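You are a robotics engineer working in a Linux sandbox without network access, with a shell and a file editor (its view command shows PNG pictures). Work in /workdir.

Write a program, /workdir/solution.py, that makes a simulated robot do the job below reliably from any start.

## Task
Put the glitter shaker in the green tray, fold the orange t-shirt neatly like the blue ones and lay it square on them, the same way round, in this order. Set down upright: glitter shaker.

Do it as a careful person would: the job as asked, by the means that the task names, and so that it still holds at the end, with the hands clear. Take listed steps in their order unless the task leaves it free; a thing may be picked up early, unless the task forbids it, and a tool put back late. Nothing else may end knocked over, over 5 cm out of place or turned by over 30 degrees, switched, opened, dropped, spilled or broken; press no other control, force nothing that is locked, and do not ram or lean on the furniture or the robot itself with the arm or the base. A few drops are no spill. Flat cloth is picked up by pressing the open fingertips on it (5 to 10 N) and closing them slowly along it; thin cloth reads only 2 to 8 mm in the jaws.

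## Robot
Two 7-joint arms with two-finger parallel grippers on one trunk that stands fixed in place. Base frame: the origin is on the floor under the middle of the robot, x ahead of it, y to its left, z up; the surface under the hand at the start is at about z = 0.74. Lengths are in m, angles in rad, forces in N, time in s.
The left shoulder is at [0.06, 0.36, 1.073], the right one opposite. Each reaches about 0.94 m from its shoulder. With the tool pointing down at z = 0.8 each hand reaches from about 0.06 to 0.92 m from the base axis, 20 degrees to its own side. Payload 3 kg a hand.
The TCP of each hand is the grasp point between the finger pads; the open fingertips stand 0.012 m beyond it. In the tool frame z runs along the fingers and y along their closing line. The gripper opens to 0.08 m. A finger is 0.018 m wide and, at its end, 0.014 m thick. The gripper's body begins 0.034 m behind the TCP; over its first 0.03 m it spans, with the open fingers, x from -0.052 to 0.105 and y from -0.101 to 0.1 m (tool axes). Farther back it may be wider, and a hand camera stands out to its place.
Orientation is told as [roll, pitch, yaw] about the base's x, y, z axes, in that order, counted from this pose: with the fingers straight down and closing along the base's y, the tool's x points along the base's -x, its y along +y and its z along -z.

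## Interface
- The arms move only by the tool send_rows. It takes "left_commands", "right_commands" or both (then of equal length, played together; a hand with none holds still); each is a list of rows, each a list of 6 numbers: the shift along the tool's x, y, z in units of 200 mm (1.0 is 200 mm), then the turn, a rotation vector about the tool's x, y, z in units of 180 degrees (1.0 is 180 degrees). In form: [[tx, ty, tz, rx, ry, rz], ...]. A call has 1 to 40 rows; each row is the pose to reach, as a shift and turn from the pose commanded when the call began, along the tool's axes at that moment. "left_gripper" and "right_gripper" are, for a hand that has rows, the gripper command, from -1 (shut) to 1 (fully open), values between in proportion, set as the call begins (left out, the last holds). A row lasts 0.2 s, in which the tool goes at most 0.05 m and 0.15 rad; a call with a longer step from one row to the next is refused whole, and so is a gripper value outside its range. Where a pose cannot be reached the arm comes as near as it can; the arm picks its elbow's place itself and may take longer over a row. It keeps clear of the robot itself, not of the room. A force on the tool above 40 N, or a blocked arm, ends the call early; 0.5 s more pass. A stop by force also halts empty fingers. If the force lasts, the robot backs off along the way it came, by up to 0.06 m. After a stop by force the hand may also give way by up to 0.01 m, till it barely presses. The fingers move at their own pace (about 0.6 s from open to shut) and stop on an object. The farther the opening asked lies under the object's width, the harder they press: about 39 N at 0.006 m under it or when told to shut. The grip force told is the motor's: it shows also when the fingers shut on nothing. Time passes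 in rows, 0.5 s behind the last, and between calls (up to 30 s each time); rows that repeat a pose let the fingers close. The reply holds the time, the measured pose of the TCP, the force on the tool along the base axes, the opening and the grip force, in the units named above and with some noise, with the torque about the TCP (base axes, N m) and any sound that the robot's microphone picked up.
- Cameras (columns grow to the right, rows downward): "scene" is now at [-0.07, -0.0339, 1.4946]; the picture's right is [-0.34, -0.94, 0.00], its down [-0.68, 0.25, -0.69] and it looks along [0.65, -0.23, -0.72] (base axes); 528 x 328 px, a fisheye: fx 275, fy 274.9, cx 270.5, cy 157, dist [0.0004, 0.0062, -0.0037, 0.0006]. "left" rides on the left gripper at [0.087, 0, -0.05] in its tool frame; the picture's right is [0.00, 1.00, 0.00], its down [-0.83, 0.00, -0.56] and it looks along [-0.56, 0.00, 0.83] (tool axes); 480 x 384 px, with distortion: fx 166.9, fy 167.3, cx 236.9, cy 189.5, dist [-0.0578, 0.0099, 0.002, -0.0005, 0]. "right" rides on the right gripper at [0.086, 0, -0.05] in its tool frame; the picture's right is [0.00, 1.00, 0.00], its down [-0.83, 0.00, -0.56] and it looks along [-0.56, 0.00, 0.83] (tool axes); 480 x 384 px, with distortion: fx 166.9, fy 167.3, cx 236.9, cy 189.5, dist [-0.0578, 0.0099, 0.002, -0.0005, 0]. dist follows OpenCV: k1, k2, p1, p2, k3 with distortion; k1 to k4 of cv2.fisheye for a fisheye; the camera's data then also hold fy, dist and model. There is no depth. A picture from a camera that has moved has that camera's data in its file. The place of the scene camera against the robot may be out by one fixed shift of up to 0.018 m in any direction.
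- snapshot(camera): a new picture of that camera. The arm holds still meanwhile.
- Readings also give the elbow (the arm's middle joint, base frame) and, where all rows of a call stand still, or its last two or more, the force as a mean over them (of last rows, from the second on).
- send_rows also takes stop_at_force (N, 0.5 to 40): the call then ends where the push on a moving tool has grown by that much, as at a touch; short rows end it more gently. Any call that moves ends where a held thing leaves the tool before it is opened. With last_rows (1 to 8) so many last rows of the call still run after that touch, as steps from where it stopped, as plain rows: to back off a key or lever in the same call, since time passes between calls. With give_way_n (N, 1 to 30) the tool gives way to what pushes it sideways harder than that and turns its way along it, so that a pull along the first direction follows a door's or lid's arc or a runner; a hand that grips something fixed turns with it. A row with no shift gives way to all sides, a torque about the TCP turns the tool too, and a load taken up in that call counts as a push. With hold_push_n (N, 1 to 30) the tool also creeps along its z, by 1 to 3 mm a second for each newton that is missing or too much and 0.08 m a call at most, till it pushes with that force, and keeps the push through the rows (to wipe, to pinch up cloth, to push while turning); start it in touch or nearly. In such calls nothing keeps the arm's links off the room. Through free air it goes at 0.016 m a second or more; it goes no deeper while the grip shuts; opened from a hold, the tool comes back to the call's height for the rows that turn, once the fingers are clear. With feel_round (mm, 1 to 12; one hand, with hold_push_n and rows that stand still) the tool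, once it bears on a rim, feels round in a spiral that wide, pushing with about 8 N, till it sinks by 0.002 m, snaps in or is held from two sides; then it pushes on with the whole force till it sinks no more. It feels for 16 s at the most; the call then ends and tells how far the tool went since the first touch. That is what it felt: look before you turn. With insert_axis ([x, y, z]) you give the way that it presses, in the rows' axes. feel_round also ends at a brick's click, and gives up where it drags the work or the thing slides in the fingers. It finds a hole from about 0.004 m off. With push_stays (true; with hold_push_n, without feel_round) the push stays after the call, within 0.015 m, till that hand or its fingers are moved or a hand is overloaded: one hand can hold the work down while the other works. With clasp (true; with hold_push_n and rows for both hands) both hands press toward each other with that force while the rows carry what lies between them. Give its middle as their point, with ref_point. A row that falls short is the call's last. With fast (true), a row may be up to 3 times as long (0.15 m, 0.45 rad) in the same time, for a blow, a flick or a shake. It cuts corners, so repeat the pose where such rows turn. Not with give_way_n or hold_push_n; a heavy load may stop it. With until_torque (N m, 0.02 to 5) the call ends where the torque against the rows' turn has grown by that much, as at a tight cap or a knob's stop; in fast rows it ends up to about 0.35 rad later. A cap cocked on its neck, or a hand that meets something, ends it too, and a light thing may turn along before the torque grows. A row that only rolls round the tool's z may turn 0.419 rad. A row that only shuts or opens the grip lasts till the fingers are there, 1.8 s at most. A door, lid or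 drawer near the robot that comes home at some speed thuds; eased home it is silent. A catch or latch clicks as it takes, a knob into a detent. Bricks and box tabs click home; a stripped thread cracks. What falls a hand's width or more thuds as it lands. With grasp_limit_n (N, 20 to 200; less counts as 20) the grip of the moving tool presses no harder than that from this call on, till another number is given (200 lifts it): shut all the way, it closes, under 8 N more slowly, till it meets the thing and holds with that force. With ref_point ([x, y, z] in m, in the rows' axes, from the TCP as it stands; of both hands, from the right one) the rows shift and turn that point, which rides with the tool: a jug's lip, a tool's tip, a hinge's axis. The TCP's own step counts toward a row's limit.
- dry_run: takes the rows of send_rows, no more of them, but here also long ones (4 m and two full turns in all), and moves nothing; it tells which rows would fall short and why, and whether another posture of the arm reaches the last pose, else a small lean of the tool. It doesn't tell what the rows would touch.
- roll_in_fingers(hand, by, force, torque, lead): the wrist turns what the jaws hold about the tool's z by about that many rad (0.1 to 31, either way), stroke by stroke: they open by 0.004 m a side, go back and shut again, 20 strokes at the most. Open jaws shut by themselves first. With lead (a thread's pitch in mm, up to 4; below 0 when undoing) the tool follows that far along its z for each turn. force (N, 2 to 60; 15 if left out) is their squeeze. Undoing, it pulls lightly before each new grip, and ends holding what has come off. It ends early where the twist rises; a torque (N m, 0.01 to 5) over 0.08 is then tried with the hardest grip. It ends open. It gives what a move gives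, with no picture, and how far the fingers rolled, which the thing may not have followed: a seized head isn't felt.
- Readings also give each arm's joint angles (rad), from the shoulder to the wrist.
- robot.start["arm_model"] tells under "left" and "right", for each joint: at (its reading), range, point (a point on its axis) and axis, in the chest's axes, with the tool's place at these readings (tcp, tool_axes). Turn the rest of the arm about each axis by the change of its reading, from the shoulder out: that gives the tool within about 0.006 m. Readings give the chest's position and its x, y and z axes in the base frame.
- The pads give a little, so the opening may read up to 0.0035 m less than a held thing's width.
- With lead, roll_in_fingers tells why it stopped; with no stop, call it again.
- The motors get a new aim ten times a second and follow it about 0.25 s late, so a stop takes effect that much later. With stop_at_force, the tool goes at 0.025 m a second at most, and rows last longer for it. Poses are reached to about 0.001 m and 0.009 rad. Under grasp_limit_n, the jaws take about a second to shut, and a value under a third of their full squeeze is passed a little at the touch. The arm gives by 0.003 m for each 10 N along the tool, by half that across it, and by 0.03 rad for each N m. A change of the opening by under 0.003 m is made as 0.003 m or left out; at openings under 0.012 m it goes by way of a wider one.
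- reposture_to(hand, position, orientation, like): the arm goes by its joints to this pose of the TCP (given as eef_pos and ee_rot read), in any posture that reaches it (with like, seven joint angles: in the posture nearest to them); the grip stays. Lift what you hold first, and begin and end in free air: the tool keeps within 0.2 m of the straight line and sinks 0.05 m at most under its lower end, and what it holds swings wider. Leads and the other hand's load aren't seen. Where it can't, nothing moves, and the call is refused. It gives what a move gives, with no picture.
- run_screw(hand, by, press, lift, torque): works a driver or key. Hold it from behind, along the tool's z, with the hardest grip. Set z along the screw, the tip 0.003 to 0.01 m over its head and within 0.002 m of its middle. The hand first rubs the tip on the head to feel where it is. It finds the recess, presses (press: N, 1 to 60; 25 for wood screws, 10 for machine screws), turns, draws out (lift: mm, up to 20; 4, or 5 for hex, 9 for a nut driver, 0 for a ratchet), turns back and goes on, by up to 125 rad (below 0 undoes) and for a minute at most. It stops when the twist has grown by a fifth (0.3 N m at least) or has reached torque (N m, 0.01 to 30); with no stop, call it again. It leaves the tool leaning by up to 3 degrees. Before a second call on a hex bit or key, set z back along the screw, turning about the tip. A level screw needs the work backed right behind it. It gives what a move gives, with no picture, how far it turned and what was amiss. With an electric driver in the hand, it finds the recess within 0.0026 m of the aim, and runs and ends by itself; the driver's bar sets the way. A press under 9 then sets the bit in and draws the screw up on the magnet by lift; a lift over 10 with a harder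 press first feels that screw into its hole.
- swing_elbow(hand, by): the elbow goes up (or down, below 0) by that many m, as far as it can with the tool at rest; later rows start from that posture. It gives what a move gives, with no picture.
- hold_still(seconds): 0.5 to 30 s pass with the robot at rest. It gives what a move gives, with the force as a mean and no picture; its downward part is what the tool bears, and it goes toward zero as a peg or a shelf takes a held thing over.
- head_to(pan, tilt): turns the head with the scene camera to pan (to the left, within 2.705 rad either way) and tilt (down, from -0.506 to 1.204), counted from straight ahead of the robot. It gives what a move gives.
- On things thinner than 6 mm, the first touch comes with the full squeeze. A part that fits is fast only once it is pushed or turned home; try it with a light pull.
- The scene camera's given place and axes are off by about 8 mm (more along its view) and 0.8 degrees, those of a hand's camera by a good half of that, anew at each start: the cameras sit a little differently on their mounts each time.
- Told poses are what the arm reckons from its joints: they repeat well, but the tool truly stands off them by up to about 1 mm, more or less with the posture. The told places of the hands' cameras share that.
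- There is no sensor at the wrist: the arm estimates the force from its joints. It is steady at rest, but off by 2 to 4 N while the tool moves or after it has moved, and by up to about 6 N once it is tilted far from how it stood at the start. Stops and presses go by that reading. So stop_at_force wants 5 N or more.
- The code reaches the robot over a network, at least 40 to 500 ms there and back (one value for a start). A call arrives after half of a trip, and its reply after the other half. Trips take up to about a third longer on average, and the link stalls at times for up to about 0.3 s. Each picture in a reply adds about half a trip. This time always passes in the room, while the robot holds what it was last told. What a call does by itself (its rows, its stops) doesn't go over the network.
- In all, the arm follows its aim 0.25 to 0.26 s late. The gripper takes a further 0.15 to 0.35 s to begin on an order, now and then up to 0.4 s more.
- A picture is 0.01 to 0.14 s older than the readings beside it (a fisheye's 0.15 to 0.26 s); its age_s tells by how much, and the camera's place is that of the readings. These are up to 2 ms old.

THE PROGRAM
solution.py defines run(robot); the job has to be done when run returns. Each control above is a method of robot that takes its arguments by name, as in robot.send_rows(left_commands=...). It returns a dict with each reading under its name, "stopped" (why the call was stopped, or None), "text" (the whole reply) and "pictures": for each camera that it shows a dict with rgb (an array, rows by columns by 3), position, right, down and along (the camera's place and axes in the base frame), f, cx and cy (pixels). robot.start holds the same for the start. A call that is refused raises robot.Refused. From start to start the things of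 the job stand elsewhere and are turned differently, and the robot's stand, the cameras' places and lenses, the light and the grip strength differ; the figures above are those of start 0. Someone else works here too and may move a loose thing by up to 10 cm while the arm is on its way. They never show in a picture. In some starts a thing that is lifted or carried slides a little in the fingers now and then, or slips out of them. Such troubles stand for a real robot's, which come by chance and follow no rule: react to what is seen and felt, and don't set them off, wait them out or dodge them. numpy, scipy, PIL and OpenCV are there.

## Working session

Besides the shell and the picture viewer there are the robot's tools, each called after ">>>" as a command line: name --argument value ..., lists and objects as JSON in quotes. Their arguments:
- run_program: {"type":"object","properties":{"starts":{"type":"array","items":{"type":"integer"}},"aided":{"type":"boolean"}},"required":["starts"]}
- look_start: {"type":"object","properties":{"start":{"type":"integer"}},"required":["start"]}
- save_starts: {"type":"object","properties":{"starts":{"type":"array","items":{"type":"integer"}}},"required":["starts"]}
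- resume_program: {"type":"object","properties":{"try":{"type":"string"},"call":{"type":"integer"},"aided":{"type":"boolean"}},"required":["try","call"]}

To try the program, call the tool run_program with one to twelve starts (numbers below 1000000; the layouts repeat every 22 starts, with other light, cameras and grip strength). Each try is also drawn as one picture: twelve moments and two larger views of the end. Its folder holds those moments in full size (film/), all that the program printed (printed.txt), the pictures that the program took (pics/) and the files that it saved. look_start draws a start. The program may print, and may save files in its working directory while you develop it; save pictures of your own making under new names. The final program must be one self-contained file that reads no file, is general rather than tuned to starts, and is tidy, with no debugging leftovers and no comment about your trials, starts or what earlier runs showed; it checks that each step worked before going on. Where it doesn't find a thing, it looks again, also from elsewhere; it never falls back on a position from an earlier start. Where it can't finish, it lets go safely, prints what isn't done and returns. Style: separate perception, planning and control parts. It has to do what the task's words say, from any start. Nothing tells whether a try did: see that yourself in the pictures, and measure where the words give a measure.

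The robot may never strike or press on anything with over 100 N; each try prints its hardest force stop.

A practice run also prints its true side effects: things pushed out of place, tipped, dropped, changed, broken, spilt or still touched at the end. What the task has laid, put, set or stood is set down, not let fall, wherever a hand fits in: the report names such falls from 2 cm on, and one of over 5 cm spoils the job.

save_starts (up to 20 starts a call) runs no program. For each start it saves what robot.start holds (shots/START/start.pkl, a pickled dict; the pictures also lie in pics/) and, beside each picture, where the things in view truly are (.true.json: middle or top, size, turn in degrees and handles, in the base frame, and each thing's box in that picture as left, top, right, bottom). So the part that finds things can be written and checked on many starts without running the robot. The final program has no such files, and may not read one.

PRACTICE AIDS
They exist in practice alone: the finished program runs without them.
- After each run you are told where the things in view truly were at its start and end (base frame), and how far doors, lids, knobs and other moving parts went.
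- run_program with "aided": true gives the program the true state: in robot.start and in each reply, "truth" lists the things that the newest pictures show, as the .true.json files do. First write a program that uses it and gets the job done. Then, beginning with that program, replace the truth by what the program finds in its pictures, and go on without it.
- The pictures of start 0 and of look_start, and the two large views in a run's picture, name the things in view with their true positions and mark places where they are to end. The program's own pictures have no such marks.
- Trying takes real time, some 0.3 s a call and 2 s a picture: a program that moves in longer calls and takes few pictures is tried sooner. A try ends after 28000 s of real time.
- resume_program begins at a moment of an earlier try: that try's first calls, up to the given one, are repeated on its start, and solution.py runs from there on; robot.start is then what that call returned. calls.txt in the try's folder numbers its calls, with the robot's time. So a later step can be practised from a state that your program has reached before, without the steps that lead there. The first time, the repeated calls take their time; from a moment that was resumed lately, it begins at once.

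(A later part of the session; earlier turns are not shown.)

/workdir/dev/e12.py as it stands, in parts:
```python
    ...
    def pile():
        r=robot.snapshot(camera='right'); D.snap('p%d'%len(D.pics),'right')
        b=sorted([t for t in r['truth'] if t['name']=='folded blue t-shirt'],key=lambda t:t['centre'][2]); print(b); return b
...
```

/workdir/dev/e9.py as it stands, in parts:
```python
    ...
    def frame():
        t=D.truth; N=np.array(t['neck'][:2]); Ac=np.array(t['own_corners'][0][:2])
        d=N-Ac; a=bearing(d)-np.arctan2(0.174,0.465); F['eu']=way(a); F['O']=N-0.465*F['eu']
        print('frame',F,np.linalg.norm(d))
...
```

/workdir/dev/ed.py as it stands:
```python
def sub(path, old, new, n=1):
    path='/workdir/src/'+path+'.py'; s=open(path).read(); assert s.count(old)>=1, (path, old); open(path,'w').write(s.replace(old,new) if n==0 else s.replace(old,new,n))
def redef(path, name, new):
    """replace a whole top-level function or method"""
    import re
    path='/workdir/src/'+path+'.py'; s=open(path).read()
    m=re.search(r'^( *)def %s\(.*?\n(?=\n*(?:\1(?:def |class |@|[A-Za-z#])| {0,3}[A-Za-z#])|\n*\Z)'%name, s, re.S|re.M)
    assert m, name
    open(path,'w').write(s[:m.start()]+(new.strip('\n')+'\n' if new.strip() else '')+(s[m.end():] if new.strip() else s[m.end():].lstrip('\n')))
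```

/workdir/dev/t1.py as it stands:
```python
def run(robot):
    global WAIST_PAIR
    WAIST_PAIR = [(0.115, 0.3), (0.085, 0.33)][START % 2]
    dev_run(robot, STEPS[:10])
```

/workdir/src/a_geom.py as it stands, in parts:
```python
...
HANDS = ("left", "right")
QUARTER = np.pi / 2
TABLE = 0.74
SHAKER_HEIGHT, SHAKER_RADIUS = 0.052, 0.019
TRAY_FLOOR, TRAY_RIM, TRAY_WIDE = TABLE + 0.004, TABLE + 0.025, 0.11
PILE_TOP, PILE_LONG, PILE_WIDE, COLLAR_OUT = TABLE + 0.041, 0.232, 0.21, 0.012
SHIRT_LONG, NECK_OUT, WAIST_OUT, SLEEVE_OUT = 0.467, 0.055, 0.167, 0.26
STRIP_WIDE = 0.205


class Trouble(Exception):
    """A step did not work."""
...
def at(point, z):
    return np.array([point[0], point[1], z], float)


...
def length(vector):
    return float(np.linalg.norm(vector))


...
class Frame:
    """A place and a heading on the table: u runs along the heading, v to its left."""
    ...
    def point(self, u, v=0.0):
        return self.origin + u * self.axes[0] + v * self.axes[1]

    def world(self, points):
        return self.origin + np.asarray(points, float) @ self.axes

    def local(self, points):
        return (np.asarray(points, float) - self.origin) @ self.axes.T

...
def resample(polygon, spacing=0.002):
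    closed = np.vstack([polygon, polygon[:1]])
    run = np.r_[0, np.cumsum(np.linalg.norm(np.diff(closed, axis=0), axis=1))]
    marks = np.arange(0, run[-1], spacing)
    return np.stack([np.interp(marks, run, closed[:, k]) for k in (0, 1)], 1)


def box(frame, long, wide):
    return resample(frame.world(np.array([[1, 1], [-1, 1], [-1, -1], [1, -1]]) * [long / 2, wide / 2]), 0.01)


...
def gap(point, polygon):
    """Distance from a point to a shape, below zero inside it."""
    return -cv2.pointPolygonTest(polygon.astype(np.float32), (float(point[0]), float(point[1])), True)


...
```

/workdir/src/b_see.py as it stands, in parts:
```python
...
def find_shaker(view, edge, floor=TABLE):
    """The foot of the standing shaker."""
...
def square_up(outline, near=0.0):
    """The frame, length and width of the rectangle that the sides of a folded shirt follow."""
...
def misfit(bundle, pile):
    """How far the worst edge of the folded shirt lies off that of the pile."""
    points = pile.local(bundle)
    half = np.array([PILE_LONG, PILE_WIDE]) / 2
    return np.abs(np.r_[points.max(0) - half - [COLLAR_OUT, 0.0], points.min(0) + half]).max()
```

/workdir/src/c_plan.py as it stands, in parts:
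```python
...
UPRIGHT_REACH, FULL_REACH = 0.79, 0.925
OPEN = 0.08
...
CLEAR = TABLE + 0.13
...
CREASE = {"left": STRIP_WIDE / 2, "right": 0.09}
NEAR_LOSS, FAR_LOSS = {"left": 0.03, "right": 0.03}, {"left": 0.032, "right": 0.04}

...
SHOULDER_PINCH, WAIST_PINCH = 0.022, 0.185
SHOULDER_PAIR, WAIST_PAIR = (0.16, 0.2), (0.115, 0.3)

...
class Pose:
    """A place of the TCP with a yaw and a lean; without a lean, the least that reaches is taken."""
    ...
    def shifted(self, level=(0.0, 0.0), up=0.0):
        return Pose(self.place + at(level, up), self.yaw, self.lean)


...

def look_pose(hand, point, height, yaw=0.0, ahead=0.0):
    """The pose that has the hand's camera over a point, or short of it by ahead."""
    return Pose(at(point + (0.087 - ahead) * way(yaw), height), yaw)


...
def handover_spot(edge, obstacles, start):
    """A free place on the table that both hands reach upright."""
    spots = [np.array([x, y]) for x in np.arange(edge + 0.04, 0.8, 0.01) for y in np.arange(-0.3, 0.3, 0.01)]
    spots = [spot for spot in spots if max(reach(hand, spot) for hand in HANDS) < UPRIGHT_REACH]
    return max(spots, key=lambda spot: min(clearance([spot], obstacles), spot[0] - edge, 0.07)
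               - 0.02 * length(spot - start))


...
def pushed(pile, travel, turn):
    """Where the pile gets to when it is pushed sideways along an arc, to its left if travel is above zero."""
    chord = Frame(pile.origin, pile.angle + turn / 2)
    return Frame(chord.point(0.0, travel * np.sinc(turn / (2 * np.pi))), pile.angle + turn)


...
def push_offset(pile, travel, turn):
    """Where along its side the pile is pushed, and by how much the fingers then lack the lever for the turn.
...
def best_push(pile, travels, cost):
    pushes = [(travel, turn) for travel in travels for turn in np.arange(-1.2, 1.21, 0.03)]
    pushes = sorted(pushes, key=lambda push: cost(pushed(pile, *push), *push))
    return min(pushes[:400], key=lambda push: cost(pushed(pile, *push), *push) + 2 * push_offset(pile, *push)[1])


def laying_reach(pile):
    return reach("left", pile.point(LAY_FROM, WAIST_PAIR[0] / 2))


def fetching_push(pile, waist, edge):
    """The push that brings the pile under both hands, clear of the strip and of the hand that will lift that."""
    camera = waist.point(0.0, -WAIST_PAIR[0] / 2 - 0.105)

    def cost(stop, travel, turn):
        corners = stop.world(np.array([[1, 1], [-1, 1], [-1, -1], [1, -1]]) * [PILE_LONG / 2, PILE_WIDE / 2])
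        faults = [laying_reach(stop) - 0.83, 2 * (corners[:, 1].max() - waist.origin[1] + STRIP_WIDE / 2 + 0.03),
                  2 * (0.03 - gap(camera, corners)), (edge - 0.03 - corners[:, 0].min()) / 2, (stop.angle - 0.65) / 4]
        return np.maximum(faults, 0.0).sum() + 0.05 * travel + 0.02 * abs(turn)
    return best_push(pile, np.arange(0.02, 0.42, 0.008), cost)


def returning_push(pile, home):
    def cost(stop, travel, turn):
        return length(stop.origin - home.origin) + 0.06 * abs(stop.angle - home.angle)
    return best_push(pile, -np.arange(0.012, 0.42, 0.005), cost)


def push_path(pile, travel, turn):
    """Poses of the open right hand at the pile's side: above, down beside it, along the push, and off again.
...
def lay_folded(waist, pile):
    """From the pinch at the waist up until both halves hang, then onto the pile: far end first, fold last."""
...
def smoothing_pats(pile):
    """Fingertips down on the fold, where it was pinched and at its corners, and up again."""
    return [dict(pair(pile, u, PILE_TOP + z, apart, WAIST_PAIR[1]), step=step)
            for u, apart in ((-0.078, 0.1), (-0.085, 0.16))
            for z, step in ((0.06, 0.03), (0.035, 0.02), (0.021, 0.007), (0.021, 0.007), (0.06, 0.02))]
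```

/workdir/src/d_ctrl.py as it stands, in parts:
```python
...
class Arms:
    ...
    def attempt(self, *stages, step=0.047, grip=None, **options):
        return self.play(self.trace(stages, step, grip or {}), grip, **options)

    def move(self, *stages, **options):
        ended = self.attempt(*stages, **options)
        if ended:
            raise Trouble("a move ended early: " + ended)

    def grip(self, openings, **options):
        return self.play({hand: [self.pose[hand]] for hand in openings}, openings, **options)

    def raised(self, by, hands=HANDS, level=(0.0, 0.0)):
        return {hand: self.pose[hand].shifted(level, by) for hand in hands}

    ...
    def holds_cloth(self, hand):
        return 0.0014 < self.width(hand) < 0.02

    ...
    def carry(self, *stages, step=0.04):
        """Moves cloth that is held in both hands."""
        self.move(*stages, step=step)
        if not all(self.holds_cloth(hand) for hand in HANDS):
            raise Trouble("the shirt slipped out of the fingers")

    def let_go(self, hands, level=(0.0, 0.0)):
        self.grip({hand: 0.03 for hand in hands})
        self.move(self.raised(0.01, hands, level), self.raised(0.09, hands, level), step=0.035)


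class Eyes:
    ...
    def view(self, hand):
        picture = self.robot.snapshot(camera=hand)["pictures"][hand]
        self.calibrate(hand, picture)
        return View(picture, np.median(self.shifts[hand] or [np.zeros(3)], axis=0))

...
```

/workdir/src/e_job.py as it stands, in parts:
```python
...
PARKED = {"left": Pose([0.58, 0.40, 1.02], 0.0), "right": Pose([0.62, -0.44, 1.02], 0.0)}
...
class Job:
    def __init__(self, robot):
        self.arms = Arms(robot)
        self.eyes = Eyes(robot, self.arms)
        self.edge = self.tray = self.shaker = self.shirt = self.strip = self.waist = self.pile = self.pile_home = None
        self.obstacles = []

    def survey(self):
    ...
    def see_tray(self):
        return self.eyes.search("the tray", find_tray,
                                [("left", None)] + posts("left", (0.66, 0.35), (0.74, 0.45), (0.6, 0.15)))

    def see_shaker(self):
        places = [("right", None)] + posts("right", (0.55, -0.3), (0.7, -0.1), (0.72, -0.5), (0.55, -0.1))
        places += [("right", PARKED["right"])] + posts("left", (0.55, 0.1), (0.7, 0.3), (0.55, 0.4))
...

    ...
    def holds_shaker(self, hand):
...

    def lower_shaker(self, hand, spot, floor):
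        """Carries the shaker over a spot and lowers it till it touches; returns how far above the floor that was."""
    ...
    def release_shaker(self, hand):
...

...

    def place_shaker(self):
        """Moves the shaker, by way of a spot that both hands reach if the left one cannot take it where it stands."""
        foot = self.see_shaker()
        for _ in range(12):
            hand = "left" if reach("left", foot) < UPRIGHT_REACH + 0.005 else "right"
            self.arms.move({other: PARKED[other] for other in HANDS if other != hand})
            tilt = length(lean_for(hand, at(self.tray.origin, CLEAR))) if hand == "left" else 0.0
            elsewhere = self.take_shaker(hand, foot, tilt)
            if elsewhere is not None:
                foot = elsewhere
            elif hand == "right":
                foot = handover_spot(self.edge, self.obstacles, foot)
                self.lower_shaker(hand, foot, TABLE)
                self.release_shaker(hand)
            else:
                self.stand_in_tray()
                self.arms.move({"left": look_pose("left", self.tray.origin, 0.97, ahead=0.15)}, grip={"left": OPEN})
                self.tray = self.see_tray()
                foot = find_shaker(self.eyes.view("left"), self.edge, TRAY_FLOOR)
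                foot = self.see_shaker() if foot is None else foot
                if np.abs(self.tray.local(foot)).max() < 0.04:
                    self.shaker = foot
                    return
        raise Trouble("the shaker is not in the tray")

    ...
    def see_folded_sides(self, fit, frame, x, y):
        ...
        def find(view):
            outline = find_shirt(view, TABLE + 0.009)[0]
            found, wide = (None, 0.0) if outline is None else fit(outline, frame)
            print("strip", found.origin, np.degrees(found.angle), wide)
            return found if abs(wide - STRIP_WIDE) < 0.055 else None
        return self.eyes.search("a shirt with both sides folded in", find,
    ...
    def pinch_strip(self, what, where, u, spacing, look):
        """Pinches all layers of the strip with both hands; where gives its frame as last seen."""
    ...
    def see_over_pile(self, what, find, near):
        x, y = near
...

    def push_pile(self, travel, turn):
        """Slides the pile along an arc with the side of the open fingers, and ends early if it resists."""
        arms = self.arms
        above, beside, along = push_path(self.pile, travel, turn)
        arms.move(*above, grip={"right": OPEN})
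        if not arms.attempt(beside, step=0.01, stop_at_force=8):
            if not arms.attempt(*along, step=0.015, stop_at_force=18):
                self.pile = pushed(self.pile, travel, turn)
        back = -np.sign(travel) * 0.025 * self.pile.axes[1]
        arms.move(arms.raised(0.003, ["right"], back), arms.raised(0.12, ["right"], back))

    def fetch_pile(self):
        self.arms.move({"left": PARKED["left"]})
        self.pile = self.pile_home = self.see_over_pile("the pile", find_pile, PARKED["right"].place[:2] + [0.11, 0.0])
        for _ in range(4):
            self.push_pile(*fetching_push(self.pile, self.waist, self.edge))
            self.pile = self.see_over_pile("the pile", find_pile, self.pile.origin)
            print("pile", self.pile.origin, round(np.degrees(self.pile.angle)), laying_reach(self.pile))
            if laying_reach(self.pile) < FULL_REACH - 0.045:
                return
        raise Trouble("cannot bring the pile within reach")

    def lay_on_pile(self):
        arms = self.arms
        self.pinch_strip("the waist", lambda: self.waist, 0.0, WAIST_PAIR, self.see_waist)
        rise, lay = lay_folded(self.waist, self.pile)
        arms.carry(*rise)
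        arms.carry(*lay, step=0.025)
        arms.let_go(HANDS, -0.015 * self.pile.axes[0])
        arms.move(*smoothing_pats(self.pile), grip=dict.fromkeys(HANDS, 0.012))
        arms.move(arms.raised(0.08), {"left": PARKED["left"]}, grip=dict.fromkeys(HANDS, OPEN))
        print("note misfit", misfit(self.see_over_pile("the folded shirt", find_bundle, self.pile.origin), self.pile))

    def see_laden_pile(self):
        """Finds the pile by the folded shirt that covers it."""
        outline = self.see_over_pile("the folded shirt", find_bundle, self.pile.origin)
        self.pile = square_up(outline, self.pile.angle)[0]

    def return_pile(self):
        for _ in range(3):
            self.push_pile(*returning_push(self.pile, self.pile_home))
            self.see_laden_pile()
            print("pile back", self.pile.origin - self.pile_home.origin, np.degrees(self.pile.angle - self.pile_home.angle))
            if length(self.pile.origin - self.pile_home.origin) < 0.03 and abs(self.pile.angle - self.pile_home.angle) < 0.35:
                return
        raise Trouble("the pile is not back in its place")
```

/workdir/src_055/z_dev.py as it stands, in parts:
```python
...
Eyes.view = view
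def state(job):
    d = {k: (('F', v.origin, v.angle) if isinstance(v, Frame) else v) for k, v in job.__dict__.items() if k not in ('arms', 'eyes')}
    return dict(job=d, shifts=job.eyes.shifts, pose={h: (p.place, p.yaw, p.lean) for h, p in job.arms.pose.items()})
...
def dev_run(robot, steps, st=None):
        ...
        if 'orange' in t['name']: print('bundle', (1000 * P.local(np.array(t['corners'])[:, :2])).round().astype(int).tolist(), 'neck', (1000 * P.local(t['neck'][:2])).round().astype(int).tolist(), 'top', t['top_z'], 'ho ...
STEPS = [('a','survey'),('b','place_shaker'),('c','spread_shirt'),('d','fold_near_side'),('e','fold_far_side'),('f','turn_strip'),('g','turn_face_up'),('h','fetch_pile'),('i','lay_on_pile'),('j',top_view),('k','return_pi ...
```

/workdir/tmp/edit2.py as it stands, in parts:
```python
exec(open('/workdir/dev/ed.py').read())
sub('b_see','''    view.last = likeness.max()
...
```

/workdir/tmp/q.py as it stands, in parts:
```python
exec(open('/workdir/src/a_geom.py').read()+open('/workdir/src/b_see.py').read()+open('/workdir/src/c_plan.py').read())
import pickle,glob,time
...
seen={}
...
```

```bash
cd /workdir; cat > tmp/e1.py <<'EOF'
exec(open('/workdir/dev/ed.py').read())
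sub('c_plan','NEAR_LOSS, FAR_LOSS = {"left": 0.03, "right": 0.03}, {"left": 0.032, "right": 0.04}','NEAR_LOSS, FAR_LOSS = {"left": 0.045, "right": 0.03}, {"left": 0.045, "right": 0.04}')
sub('c_plan','(0.115, 0.3)','(0.095, 0.33)')
EOF
python3 tmp/e1.py
cat > tmp/q2.py <<'EOF'
exec(open('/workdir/tmp/q.py').read().split('for s,st in sorted')[0])
def fp(pile, waist, edge, target, w, free):
    camera = waist.point(0.0, -WAIST_PAIR[0] / 2 - 0.105)
    def cost(stop, travel, turn):
        corners = stop.world(np.array([[1, 1], [-1, 1], [-1, -1], [1, -1]]) * [PILE_LONG / 2, PILE_WIDE / 2])
        faults = [laying_reach(stop) - target, 2 * (corners[:, 1].max() - waist.origin[1] + STRIP_WIDE / 2 + 0.03),
                  2 * (0.03 - gap(camera, corners)), (edge - free - corners[:, 0].min()) * w, (stop.angle - 0.65) / 4]
        return np.maximum(faults, 0.0).sum() + 0.05 * travel + 0.02 * abs(turn)
    return best_push(pile, np.arange(0.02, 0.42, 0.008), cost)
for s,st in sorted(seen.items()):
    waist=Frame(*st['waist'][1:]); edge=st['edge']; pile=Frame(*st['pile_home'][1:])
    out='%2d %s %3d w%s e%.2f'%(s,pile.origin,round(np.degrees(pile.angle)),waist.origin,edge)
    for cfg in ((0.83,0.5,0.03),(0.85,1.0,0.03),(0.85,2.0,0.03)):
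        tr,tu=fp(pile,waist,edge,*cfg); stop=pushed(pile,tr,tu); o=push_offset(pile,tr,tu)
        corners = stop.world(np.array([[1, 1], [-1, 1], [-1, -1], [1, -1]]) * [PILE_LONG / 2, PILE_WIDE / 2])
        out+=' | tr %.2f a%3d r%.3f over %.3f'%(tr,round(np.degrees(stop.angle)),laying_reach(stop),edge-corners[:,0].min())
    print(out)
EOF
python3 tmp/q2.py
```

```text
 0 [ 0.717 -0.494]  -2 w[0.646 0.077] e0.51 | tr 0.27 a 32 r0.826 over 0.015 | tr 0.28 a 23 r0.850 over -0.009 | tr 0.28 a 23 r0.850 over -0.009
 1 [ 0.696 -0.366]   6 w[0.646 0.075] e0.51 | tr 0.14 a 30 r0.829 over 0.009 | tr 0.15 a 22 r0.847 over -0.005 | tr 0.15 a 22 r0.847 over -0.005
 2 [ 0.714 -0.385]   7 w[0.646 0.084] e0.51 | tr 0.17 a 30 r0.830 over 0.002 | tr 0.18 a 21 r0.849 over -0.015 | tr 0.18 a 21 r0.849 over -0.015
 3 [ 0.805 -0.464]  -4 w[0.646 0.082] e0.51 | tr 0.28 a 37 r0.859 over -0.062 | tr 0.28 a 37 r0.859 over -0.062 | tr 0.28 a 37 r0.859 over -0.062
 4 [ 0.768 -0.453]  30 w[0.646 0.087] e0.51 | tr 0.25 a 30 r0.824 over 0.019 | tr 0.23 a 30 r0.846 over 0.007 | tr 0.23 a 30 r0.846 over 0.007
 5 [ 0.823 -0.435]   2 w[0.646 0.083] e0.56 | tr 0.25 a 37 r0.870 over -0.027 | tr 0.25 a 37 r0.870 over -0.027 | tr 0.25 a 37 r0.870 over -0.027
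 6 [ 0.722 -0.44 ] -17 w[0.646 0.086] e0.51 | tr 0.24 a 38 r0.828 over -0.017 | tr 0.23 a 32 r0.850 over -0.030 | tr 0.23 a 32 r0.850 over -0.030
 7 [ 0.716 -0.449]  -2 w[0.646 0.083] e0.51 | tr 0.24 a 31 r0.826 over 0.007 | tr 0.24 a 22 r0.849 over -0.014 | tr 0.24 a 22 r0.849 over -0.014
 8 [ 0.679 -0.483]  11 w[0.646 0.083] e0.51 | tr 0.27 a 15 r0.828 over 0.028 | tr 0.26 a 11 r0.846 over 0.014 | tr 0.26 a 11 r0.846 over 0.014
 9 [ 0.767 -0.55 ]  27 w[0.662 0.049] e0.56 | tr 0.30 a 34 r0.830 over 0.097 | tr 0.32 a 11 r0.883 over 0.031 | tr 0.32 a 11 r0.883 over 0.031
10 [ 0.799 -0.515]   2 w[0.658 0.052] e0.51 | tr 0.29 a 38 r0.859 over -0.036 | tr 0.29 a 38 r0.859 over -0.036 | tr 0.29 a 38 r0.859 over -0.036
11 [ 0.674 -0.477]   8 w[0.646 0.085] e0.51 | tr 0.27 a 15 r0.825 over 0.026 | tr 0.27 a  8 r0.850 over 0.001 | tr 0.27 a  8 r0.850 over 0.001
12 [ 0.768 -0.466]  -7 w[0.646 0.082] e0.51 | tr 0.28 a 37 r0.836 over -0.032 | tr 0.28 a 34 r0.848 over -0.041 | tr 0.28 a 34 r0.848 over -0.041
13 [ 0.746 -0.501] -12 w[0.646 0.082] e0.51 | tr 0.30 a 37 r0.830 over -0.019 | tr 0.31 a 31 r0.849 over -0.037 | tr 0.31 a 31 r0.849 over -0.037
14 [ 0.778 -0.506]   0 w[0.646 0.088] e0.56 | tr 0.32 a 36 r0.827 over 0.034 | tr 0.32 a 29 r0.846 over 0.016 | tr 0.32 a 29 r0.846 over 0.016
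15 [ 0.751 -0.495]  19 w[0.646 0.087] e0.51 | tr 0.30 a 22 r0.829 over 0.011 | tr 0.29 a 19 r0.847 over -0.003 | tr 0.29 a 19 r0.847 over -0.003
16 [ 0.777 -0.394] -15 w[0.646 0.08 ] e0.51 | tr 0.20 a 37 r0.875 over -0.075 | tr 0.20 a 37 r0.875 over -0.075 | tr 0.20 a 37 r0.875 over -0.075
17 [ 0.755 -0.427] -15 w[0.646 0.09 ] e0.56 | tr 0.24 a 38 r0.839 over 0.004 | tr 0.24 a 36 r0.850 over -0.001 | tr 0.24 a 36 r0.850 over -0.001
18 [ 0.682 -0.472]  -6 w[0.646 0.087] e0.51 | tr 0.26 a 23 r0.829 over 0.009 | tr 0.27 a 16 r0.849 over -0.013 | tr 0.27 a 16 r0.849 over -0.013
19 [ 0.736 -0.483] -23 w[0.646 0.084] e0.51 | tr 0.29 a 37 r0.841 over -0.039 | tr 0.29 a 35 r0.848 over -0.043 | tr 0.29 a 35 r0.848 over -0.043
20 [ 0.704 -0.528] -21 w[0.65  0.077] e0.51 | tr 0.31 a 36 r0.829 over -0.000 | tr 0.31 a 31 r0.849 over -0.016 | tr 0.31 a 31 r0.849 over -0.016
21 [ 0.785 -0.48 ]  -1 w[0.665 0.033] e0.51 | tr 0.24 a 36 r0.882 over -0.050 | tr 0.24 a 36 r0.882 over -0.050 | tr 0.24 a 36 r0.882 over -0.050
```

```bash
cd /workdir; cat > tmp/e2.py <<'EOF'
exec(open('/workdir/dev/ed.py').read())
redef('c_plan','fetching_push','''
def fetching_push(pile, waist, edge):
    """The push that brings the pile under both hands, on the table and clear of the strip and the hand that lifts that."""
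    camera = waist.point(0.0, -WAIST_PAIR[0] / 2 - 0.105)

    def cost(stop, travel, turn):
        corners = stop.world(CORNERS * [PILE_LONG, PILE_WIDE])
        faults = [laying_reach(stop) - 0.84,
                  2 * (corners[:, 1].max() - waist.origin[1] + STRIP_WIDE / 2 + 0.03),
                  2 * (0.03 - gap(camera, corners)),
                  edge - 0.045 - corners[:, 0].min(),
                  (stop.angle - 0.65) / 4]
        return np.maximum(faults, 0.0).sum() + 0.05 * travel + 0.02 * abs(turn)
    return best_push(pile, np.arange(0.02, 0.42, 0.008), cost)
''')
sub('a_geom','''def box(frame, long, wide):
    return resample(frame.world(np.array([[1, 1], [-1, 1], [-1, -1], [1, -1]]) * [long / 2, wide / 2]), 0.01)''','''def box(frame, long, wide):
    return resample(frame.world(CORNERS * [long, wide]), 0.01)''')
sub('a_geom','QUARTER = np.pi / 2\n','QUARTER = np.pi / 2\nCORNERS = np.array([[0.5, 0.5], [-0.5, 0.5], [-0.5, -0.5], [0.5, -0.5]])\n')
sub('e_job','''            print("strip", found.origin, np.degrees(found.angle), wide)
''','')
redef('e_job','fetch_pile','''
    def fetch_pile(self):
        self.arms.move({"left": PARKED["left"]})
        self.pile = self.pile_home = self.see_over_pile("the pile", find_pile, PARKED["right"].place[:2] + [0.11, 0.0])
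        for _ in range(4):
            self.push_pile(*fetching_push(self.pile, self.waist, self.edge))
            if laying_reach(self.pile) < FULL_REACH - 0.035:
                return
        raise Trouble("cannot bring the pile within reach")
''')
redef('e_job','push_pile','''
    def see_pile(self):
        """Finds the pile again, by the folded shirt once that covers it."""
        if self.laden:
            self.pile = square_up(self.see_bundle(), self.pile.angle)[0]
        else:
            self.pile = self.see_over_pile("the pile", find_pile, self.pile.origin)

    def see_bundle(self):
        return self.see_over_pile("the folded shirt", find_bundle, self.pile.origin)

    def push_pile(self, travel, turn):
        """Slides the pile along an arc with the side of the open fingers, and looks where it got to."""
        arms = self.arms
        above, beside, along = push_path(self.pile, travel, turn)
        arms.move(*above, grip={"right": OPEN})
        if not arms.attempt(beside, step=0.01, stop_at_force=8):
            if not arms.attempt(*along, step=0.015, stop_at_force=18):
                self.pile = pushed(self.pile, travel, turn)
        back = -np.sign(travel) * 0.025 * self.pile.axes[1]
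        arms.move(arms.raised(0.003, ["right"], back), arms.raised(0.12, ["right"], back))
        self.see_pile()
''')
redef('e_job','lay_on_pile','''
    def lay_on_pile(self):
        arms = self.arms
        self.pinch_strip("the waist", lambda: self.waist, 0.0, WAIST_PAIR, self.see_waist)
        rise, lay = lay_folded(self.waist, self.pile)
        arms.carry(*rise)
        arms.carry(*lay, step=0.025)
        self.laden = True
        arms.let_go(HANDS, -0.015 * self.pile.axes[0])
        arms.move(*smoothing_pats(self.pile), grip=dict.fromkeys(HANDS, 0.012))
        arms.move(arms.raised(0.08), {"left": PARKED["left"]}, grip=dict.fromkeys(HANDS, OPEN))
        off = misfit(self.see_bundle(), self.pile)
        if off > NEAT:
            raise Trouble(f"an edge of the folded shirt lies {100 * off:.1f} cm off that of the pile")
''')
redef('e_job','see_laden_pile','')
redef('e_job','return_pile','''
    def pile_is_home(self):
        return (length(self.pile.origin - self.pile_home.origin) < 0.03
                and abs(self.pile.angle - self.pile_home.angle) < 0.35)

    def return_pile(self):
        for _ in range(3):
            if not self.pile_is_home():
                self.push_pile(*returning_push(self.pile, self.pile_home))
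        if not self.pile_is_home():
            raise Trouble("the pile is not back in its place")

    def last_look(self):
        if not self.shaker_in_tray():
            raise Trouble("the shaker is no longer in the tray")
        self.arms.move(PARKED)

    def put_down(self):
        """Sets down whatever the hands hold, on the table before the robot, and lifts them clear."""
        arms = self.arms
        for hand in HANDS:
            if arms.shut[hand] and self.holds_shaker(hand):
                self.lower_shaker(hand, handover_spot(self.edge, self.obstacles, arms.pose[hand].place[:2]), TABLE)
                self.release_shaker(hand)
        holding = {hand: arms.pose[hand] for hand in HANDS if arms.shut[hand] and arms.holds_cloth(hand)}
        if holding:
            arms.attempt(*lay_anywhere(holding, self.edge), stop_at_force=15)
        arms.grip(dict.fromkeys(HANDS, 0.05), grasp_limit_n=200)
        arms.attempt({hand: pose.shifted(up=max(CLEAR + 0.08 - pose.place[2], 0.0)) for hand, pose in arms.pose.items()})

    def clear_away(self):
        if self.pile_home is not None:
            self.arms.move({"left": PARKED["left"]})
            self.return_pile()
''')
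sub('e_job','''                self.arms.move({"left": look_pose("left", self.tray.origin, 0.97, ahead=0.15)}, grip={"left": OPEN})
                self.tray = self.see_tray()
                foot = find_shaker(self.eyes.view("left"), self.edge, TRAY_FLOOR)
                foot = self.see_shaker() if foot is None else foot
                if np.abs(self.tray.local(foot)).max() < 0.04:
                    self.shaker = foot
                    return
''','''                if self.shaker_in_tray():
                    return
                foot = self.shaker
''')
sub('e_job','''    def place_shaker(self):''','''    def shaker_in_tray(self):
        self.arms.move({"left": look_pose(self.tray.origin, 0.97, ahead=0.15)}, grip={"left": OPEN})
        self.tray = self.see_tray()
        foot = find_shaker(self.eyes.view("left"), self.edge, TRAY_FLOOR)
        self.shaker = self.see_shaker() if foot is None else foot
        return np.abs(self.tray.local(self.shaker)).max() < 0.04

    def place_shaker(self):''')
sub('e_job','look_pose(hand, ','look_pose(',0)
sub('c_plan','def look_pose(hand, point','def look_pose(point')
sub('c_plan','''"""The pose that has the hand's camera''','''"""The pose that has a hand's camera''')
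sub('e_job','''        self.edge = self.tray = self.shaker = self.shirt = self.strip = self.waist = self.pile = self.pile_home = None
        self.obstacles = []
''','''        self.edge = self.tray = self.shaker = self.shirt = self.strip = self.waist = self.pile = self.pile_home = None
        self.obstacles, self.laden = [], False
''')
sub('a_geom','STRIP_WIDE = 0.205\n','STRIP_WIDE = 0.205\nNEAT = 0.025\n')
open('/workdir/src/c_plan.py','a').write('''

def lay_anywhere(held, edge):
    """For hands that hold cloth and cannot go on: over the middle of the table, and down."""
    places = np.array([pose.place for pose in held.values()])
    lowest = places[:, 2].min()
    if lowest < PILE_TOP + 0.07:
        return [held]
    level = [edge + 0.17, 0.0] - places[:, :2].mean(0)
    return [{hand: Pose(pose.place + at(level, up), pose.yaw) for hand, pose in held.items()}
            for up in (0.0, PILE_TOP + 0.05 - lowest)]
''')
open('/workdir/src/f_run.py','w').write('''

def run(robot):
    job = Job(robot)
    tasks = [("put the shaker in the tray", [job.survey, job.place_shaker]),
             ("fold the shirt", [job.spread_shirt, job.fold_near_side, job.fold_far_side, job.turn_strip, job.turn_face_up]),
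             ("lay it square on the pile", [job.fetch_pile, job.lay_on_pile]),
             ("slide the pile back", [job.return_pile]),
             ("make sure that the shaker still stands in the tray", [job.last_look])]
    try:
        while tasks:
            for step in tasks[0][1]:
                step()
            del tasks[0]
        print("The job is done.")
    except (Trouble, robot.Refused) as trouble:
        print(f"Not done: {tasks[0][0]} ({trouble}).")
        for step in (job.put_down, job.clear_away):
            with suppress(Trouble, robot.Refused):
                step()
''')
EOF
python3 tmp/e2.py; sed -n '/def see_over_pile/,$p' src/e_job.py; grep -n look_pose src/*.py
```

```text
    def see_over_pile(self, what, find, near):
        x, y = near
        return self.eyes.search(what, find, posts("right", (x - 0.05, y), (x - 0.14, y + 0.08), (x, y - 0.08)))

    def see_pile(self):
        """Finds the pile again, by the folded shirt once that covers it."""
        if self.laden:
            self.pile = square_up(self.see_bundle(), self.pile.angle)[0]
        else:
            self.pile = self.see_over_pile("the pile", find_pile, self.pile.origin)

    def see_bundle(self):
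        return self.see_over_pile("the folded shirt", find_bundle, self.pile.origin)

    def push_pile(self, travel, turn):
        """Slides the pile along an arc with the side of the open fingers, and looks where it got to."""
        arms = self.arms
        above, beside, along = push_path(self.pile, travel, turn)
        arms.move(*above, grip={"right": OPEN})
        if not arms.attempt(beside, step=0.01, stop_at_force=8):
            if not arms.attempt(*along, step=0.015, stop_at_force=18):
                self.pile = pushed(self.pile, travel, turn)
        back = -np.sign(travel) * 0.025 * self.pile.axes[1]
        arms.move(arms.raised(0.003, ["right"], back), arms.raised(0.12, ["right"], back))
        self.see_pile()

    def fetch_pile(self):
        self.arms.move({"left": PARKED["left"]})
        self.pile = self.pile_home = self.see_over_pile("the pile", find_pile, PARKED["right"].place[:2] + [0.11, 0.0])
        for _ in range(4):
            self.push_pile(*fetching_push(self.pile, self.waist, self.edge))
            if laying_reach(self.pile) < FULL_REACH - 0.035:
                return
        raise Trouble("cannot bring the pile within reach")

    def lay_on_pile(self):
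        arms = self.arms
        self.pinch_strip("the waist", lambda: self.waist, 0.0, WAIST_PAIR, self.see_waist)
        rise, lay = lay_folded(self.waist, self.pile)
        arms.carry(*rise)
        arms.carry(*lay, step=0.025)
        self.laden = True
        arms.let_go(HANDS, -0.015 * self.pile.axes[0])
        arms.move(*smoothing_pats(self.pile), grip=dict.fromkeys(HANDS, 0.012))
        arms.move(arms.raised(0.08), {"left": PARKED["left"]}, grip=dict.fromkeys(HANDS, OPEN))
        off = misfit(self.see_bundle(), self.pile)
        if off > NEAT:
            raise Trouble(f"an edge of the folded shirt lies {100 * off:.1f} cm off that of the pile")

    def pile_is_home(self):
        return (length(self.pile.origin - self.pile_home.origin) < 0.03
                and abs(self.pile.angle - self.pile_home.angle) < 0.35)

    def return_pile(self):
        for _ in range(3):
            if not self.pile_is_home():
                self.push_pile(*returning_push(self.pile, self.pile_home))
        if not self.pile_is_home():
            raise Trouble("the pile is not back in its place")

    def last_look(self):
        if not self.shaker_in_tray():
            raise Trouble("the shaker is no longer in the tray")
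        self.arms.move(PARKED)

    def put_down(self):
        """Sets down whatever the hands hold, on the table before the robot, and lifts them clear."""
        arms = self.arms
        for hand in HANDS:
            if arms.shut[hand] and self.holds_shaker(hand):
                self.lower_shaker(hand, handover_spot(self.edge, self.obstacles, arms.pose[hand].place[:2]), TABLE)
                self.release_shaker(hand)
        holding = {hand: arms.pose[hand] for hand in HANDS if arms.shut[hand] and arms.holds_cloth(hand)}
        if holding:
            arms.attempt(*lay_anywhere(holding, self.edge), stop_at_force=15)
        arms.grip(dict.fromkeys(HANDS, 0.05), grasp_limit_n=200)
        arms.attempt({hand: pose.shifted(up=max(CLEAR + 0.08 - pose.place[2], 0.0)) for hand, pose in arms.pose.items()})

    def clear_away(self):
        if self.pile_home is not None:
            self.arms.move({"left": PARKED["left"]})
            self.return_pile()
src/c_plan.py:80:def look_pose(point, height, yaw=0.0, ahead=0.0):
src/e_job.py:87:        self.arms.move({"left": look_pose(self.tray.origin, 0.97, ahead=0.15)}, grip={"left": OPEN})
src/e_job.py:124:            self.arms.move({hand: look_pose(pose.place[:2], 0.91, pose.yaw)}, grip={hand: opening})
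src/e_job.py:147:        self.arms.move({hand: look_pose(pose.place[:2], 0.91, pose.yaw) for hand, pose in poses.items()})
```

```bash
cd /workdir; cat > tmp/e3.py <<'EOF'
exec(open('/workdir/dev/ed.py').read())
redef('e_job','clear_away','')
redef('e_job','return_pile','''
    def return_pile(self):
        for _ in range(3):
            if not self.pile_is_home():
                self.arms.move({"left": PARKED["left"]})
                self.push_pile(*returning_push(self.pile, self.pile_home))
        if not self.pile_is_home():
            raise Trouble("it does not slide there")
''')
redef('e_job','pile_is_home','''
    def pile_is_home(self):
        return self.pile is None or (length(self.pile.origin - self.pile_home.origin) < 0.03
                                     and abs(self.pile.angle - self.pile_home.angle) < 0.35)
''')
sub('e_job','raise Trouble("the shaker is no longer in the tray")','raise Trouble("it no longer stands there")')
open('/workdir/src/f_run.py','w').write('''

def run(robot):
    def do(task, *steps):
        try:
            for step in steps:
                step()
        except (Trouble, robot.Refused) as trouble:
            print(f"Not done: {task} ({trouble}).")
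            return False
        return True

    job = Job(robot)
    tasks = [("put the shaker in the tray", job.survey, job.place_shaker),
             ("fold the shirt", job.spread_shirt, job.fold_near_side, job.fold_far_side, job.turn_strip, job.turn_face_up),
             ("lay the shirt square on the pile", job.fetch_pile, job.lay_on_pile)]
    while tasks and do(*tasks[0]):
        del tasks[0]
    if tasks:
        for task, *_ in tasks[1:]:
            print(f"Not done: {task}.")
        do("let go of what the hands hold", job.put_down)
    pile_back = do("slide the pile back to its place", job.return_pile)
    if not tasks and do("leave the shaker in the tray", job.last_look) and pile_back:
        print("The job is done.")
''')
s=open('/workdir/src/z_dev.py').read()
s=s.replace("def state(job):","""def _noisy(f):
    def g(*a):
        r = f(*a); print('strip', r[0].origin, np.degrees(r[0].angle), r[1]); return r
    return g
fit_strip, fit_waist = _noisy(fit_strip), _noisy(fit_waist)
_misfit = misfit
def misfit(*a):
    r = _misfit(*a); print('note misfit', r); return r
def state(job):""")
s=s.replace("('l',top_view)]","('l',top_view),('m','last_look')]")
open('/workdir/src/z_dev.py','w').write(s)
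open('/workdir/dev/t1.py','w').write("def run(robot):\n    dev_run(robot, STEPS)\n")
open('/workdir/dev/final.sh','w').write('''cd /workdir; cat src/a_geom.py src/b_see.py src/c_plan.py src/d_ctrl.py src/e_job.py src/f_run.py > solution.py; python3 -m pyflakes solution.py 2>/dev/null | head; python3 -c "exec(open('solution.py').read())"; wc -l solution.py; date\n''')
EOF
python3 tmp/e3.py; tail -12 src/e_job.py; bash dev/final.sh
```

```text
        """Sets down whatever the hands hold, on the table before the robot, and lifts them clear."""
        arms = self.arms
        for hand in HANDS:
            if arms.shut[hand] and self.holds_shaker(hand):
                self.lower_shaker(hand, handover_spot(self.edge, self.obstacles, arms.pose[hand].place[:2]), TABLE)
                self.release_shaker(hand)
        holding = {hand: arms.pose[hand] for hand in HANDS if arms.shut[hand] and arms.holds_cloth(hand)}
        if holding:
            arms.attempt(*lay_anywhere(holding, self.edge), stop_at_force=15)
        arms.grip(dict.fromkeys(HANDS, 0.05), grasp_limit_n=200)
        arms.attempt({hand: pose.shifted(up=max(CLEAR + 0.08 - pose.place[2], 0.0)) for hand, pose in arms.pose.items()})

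1287 solution.py
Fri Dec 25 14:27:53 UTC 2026
```

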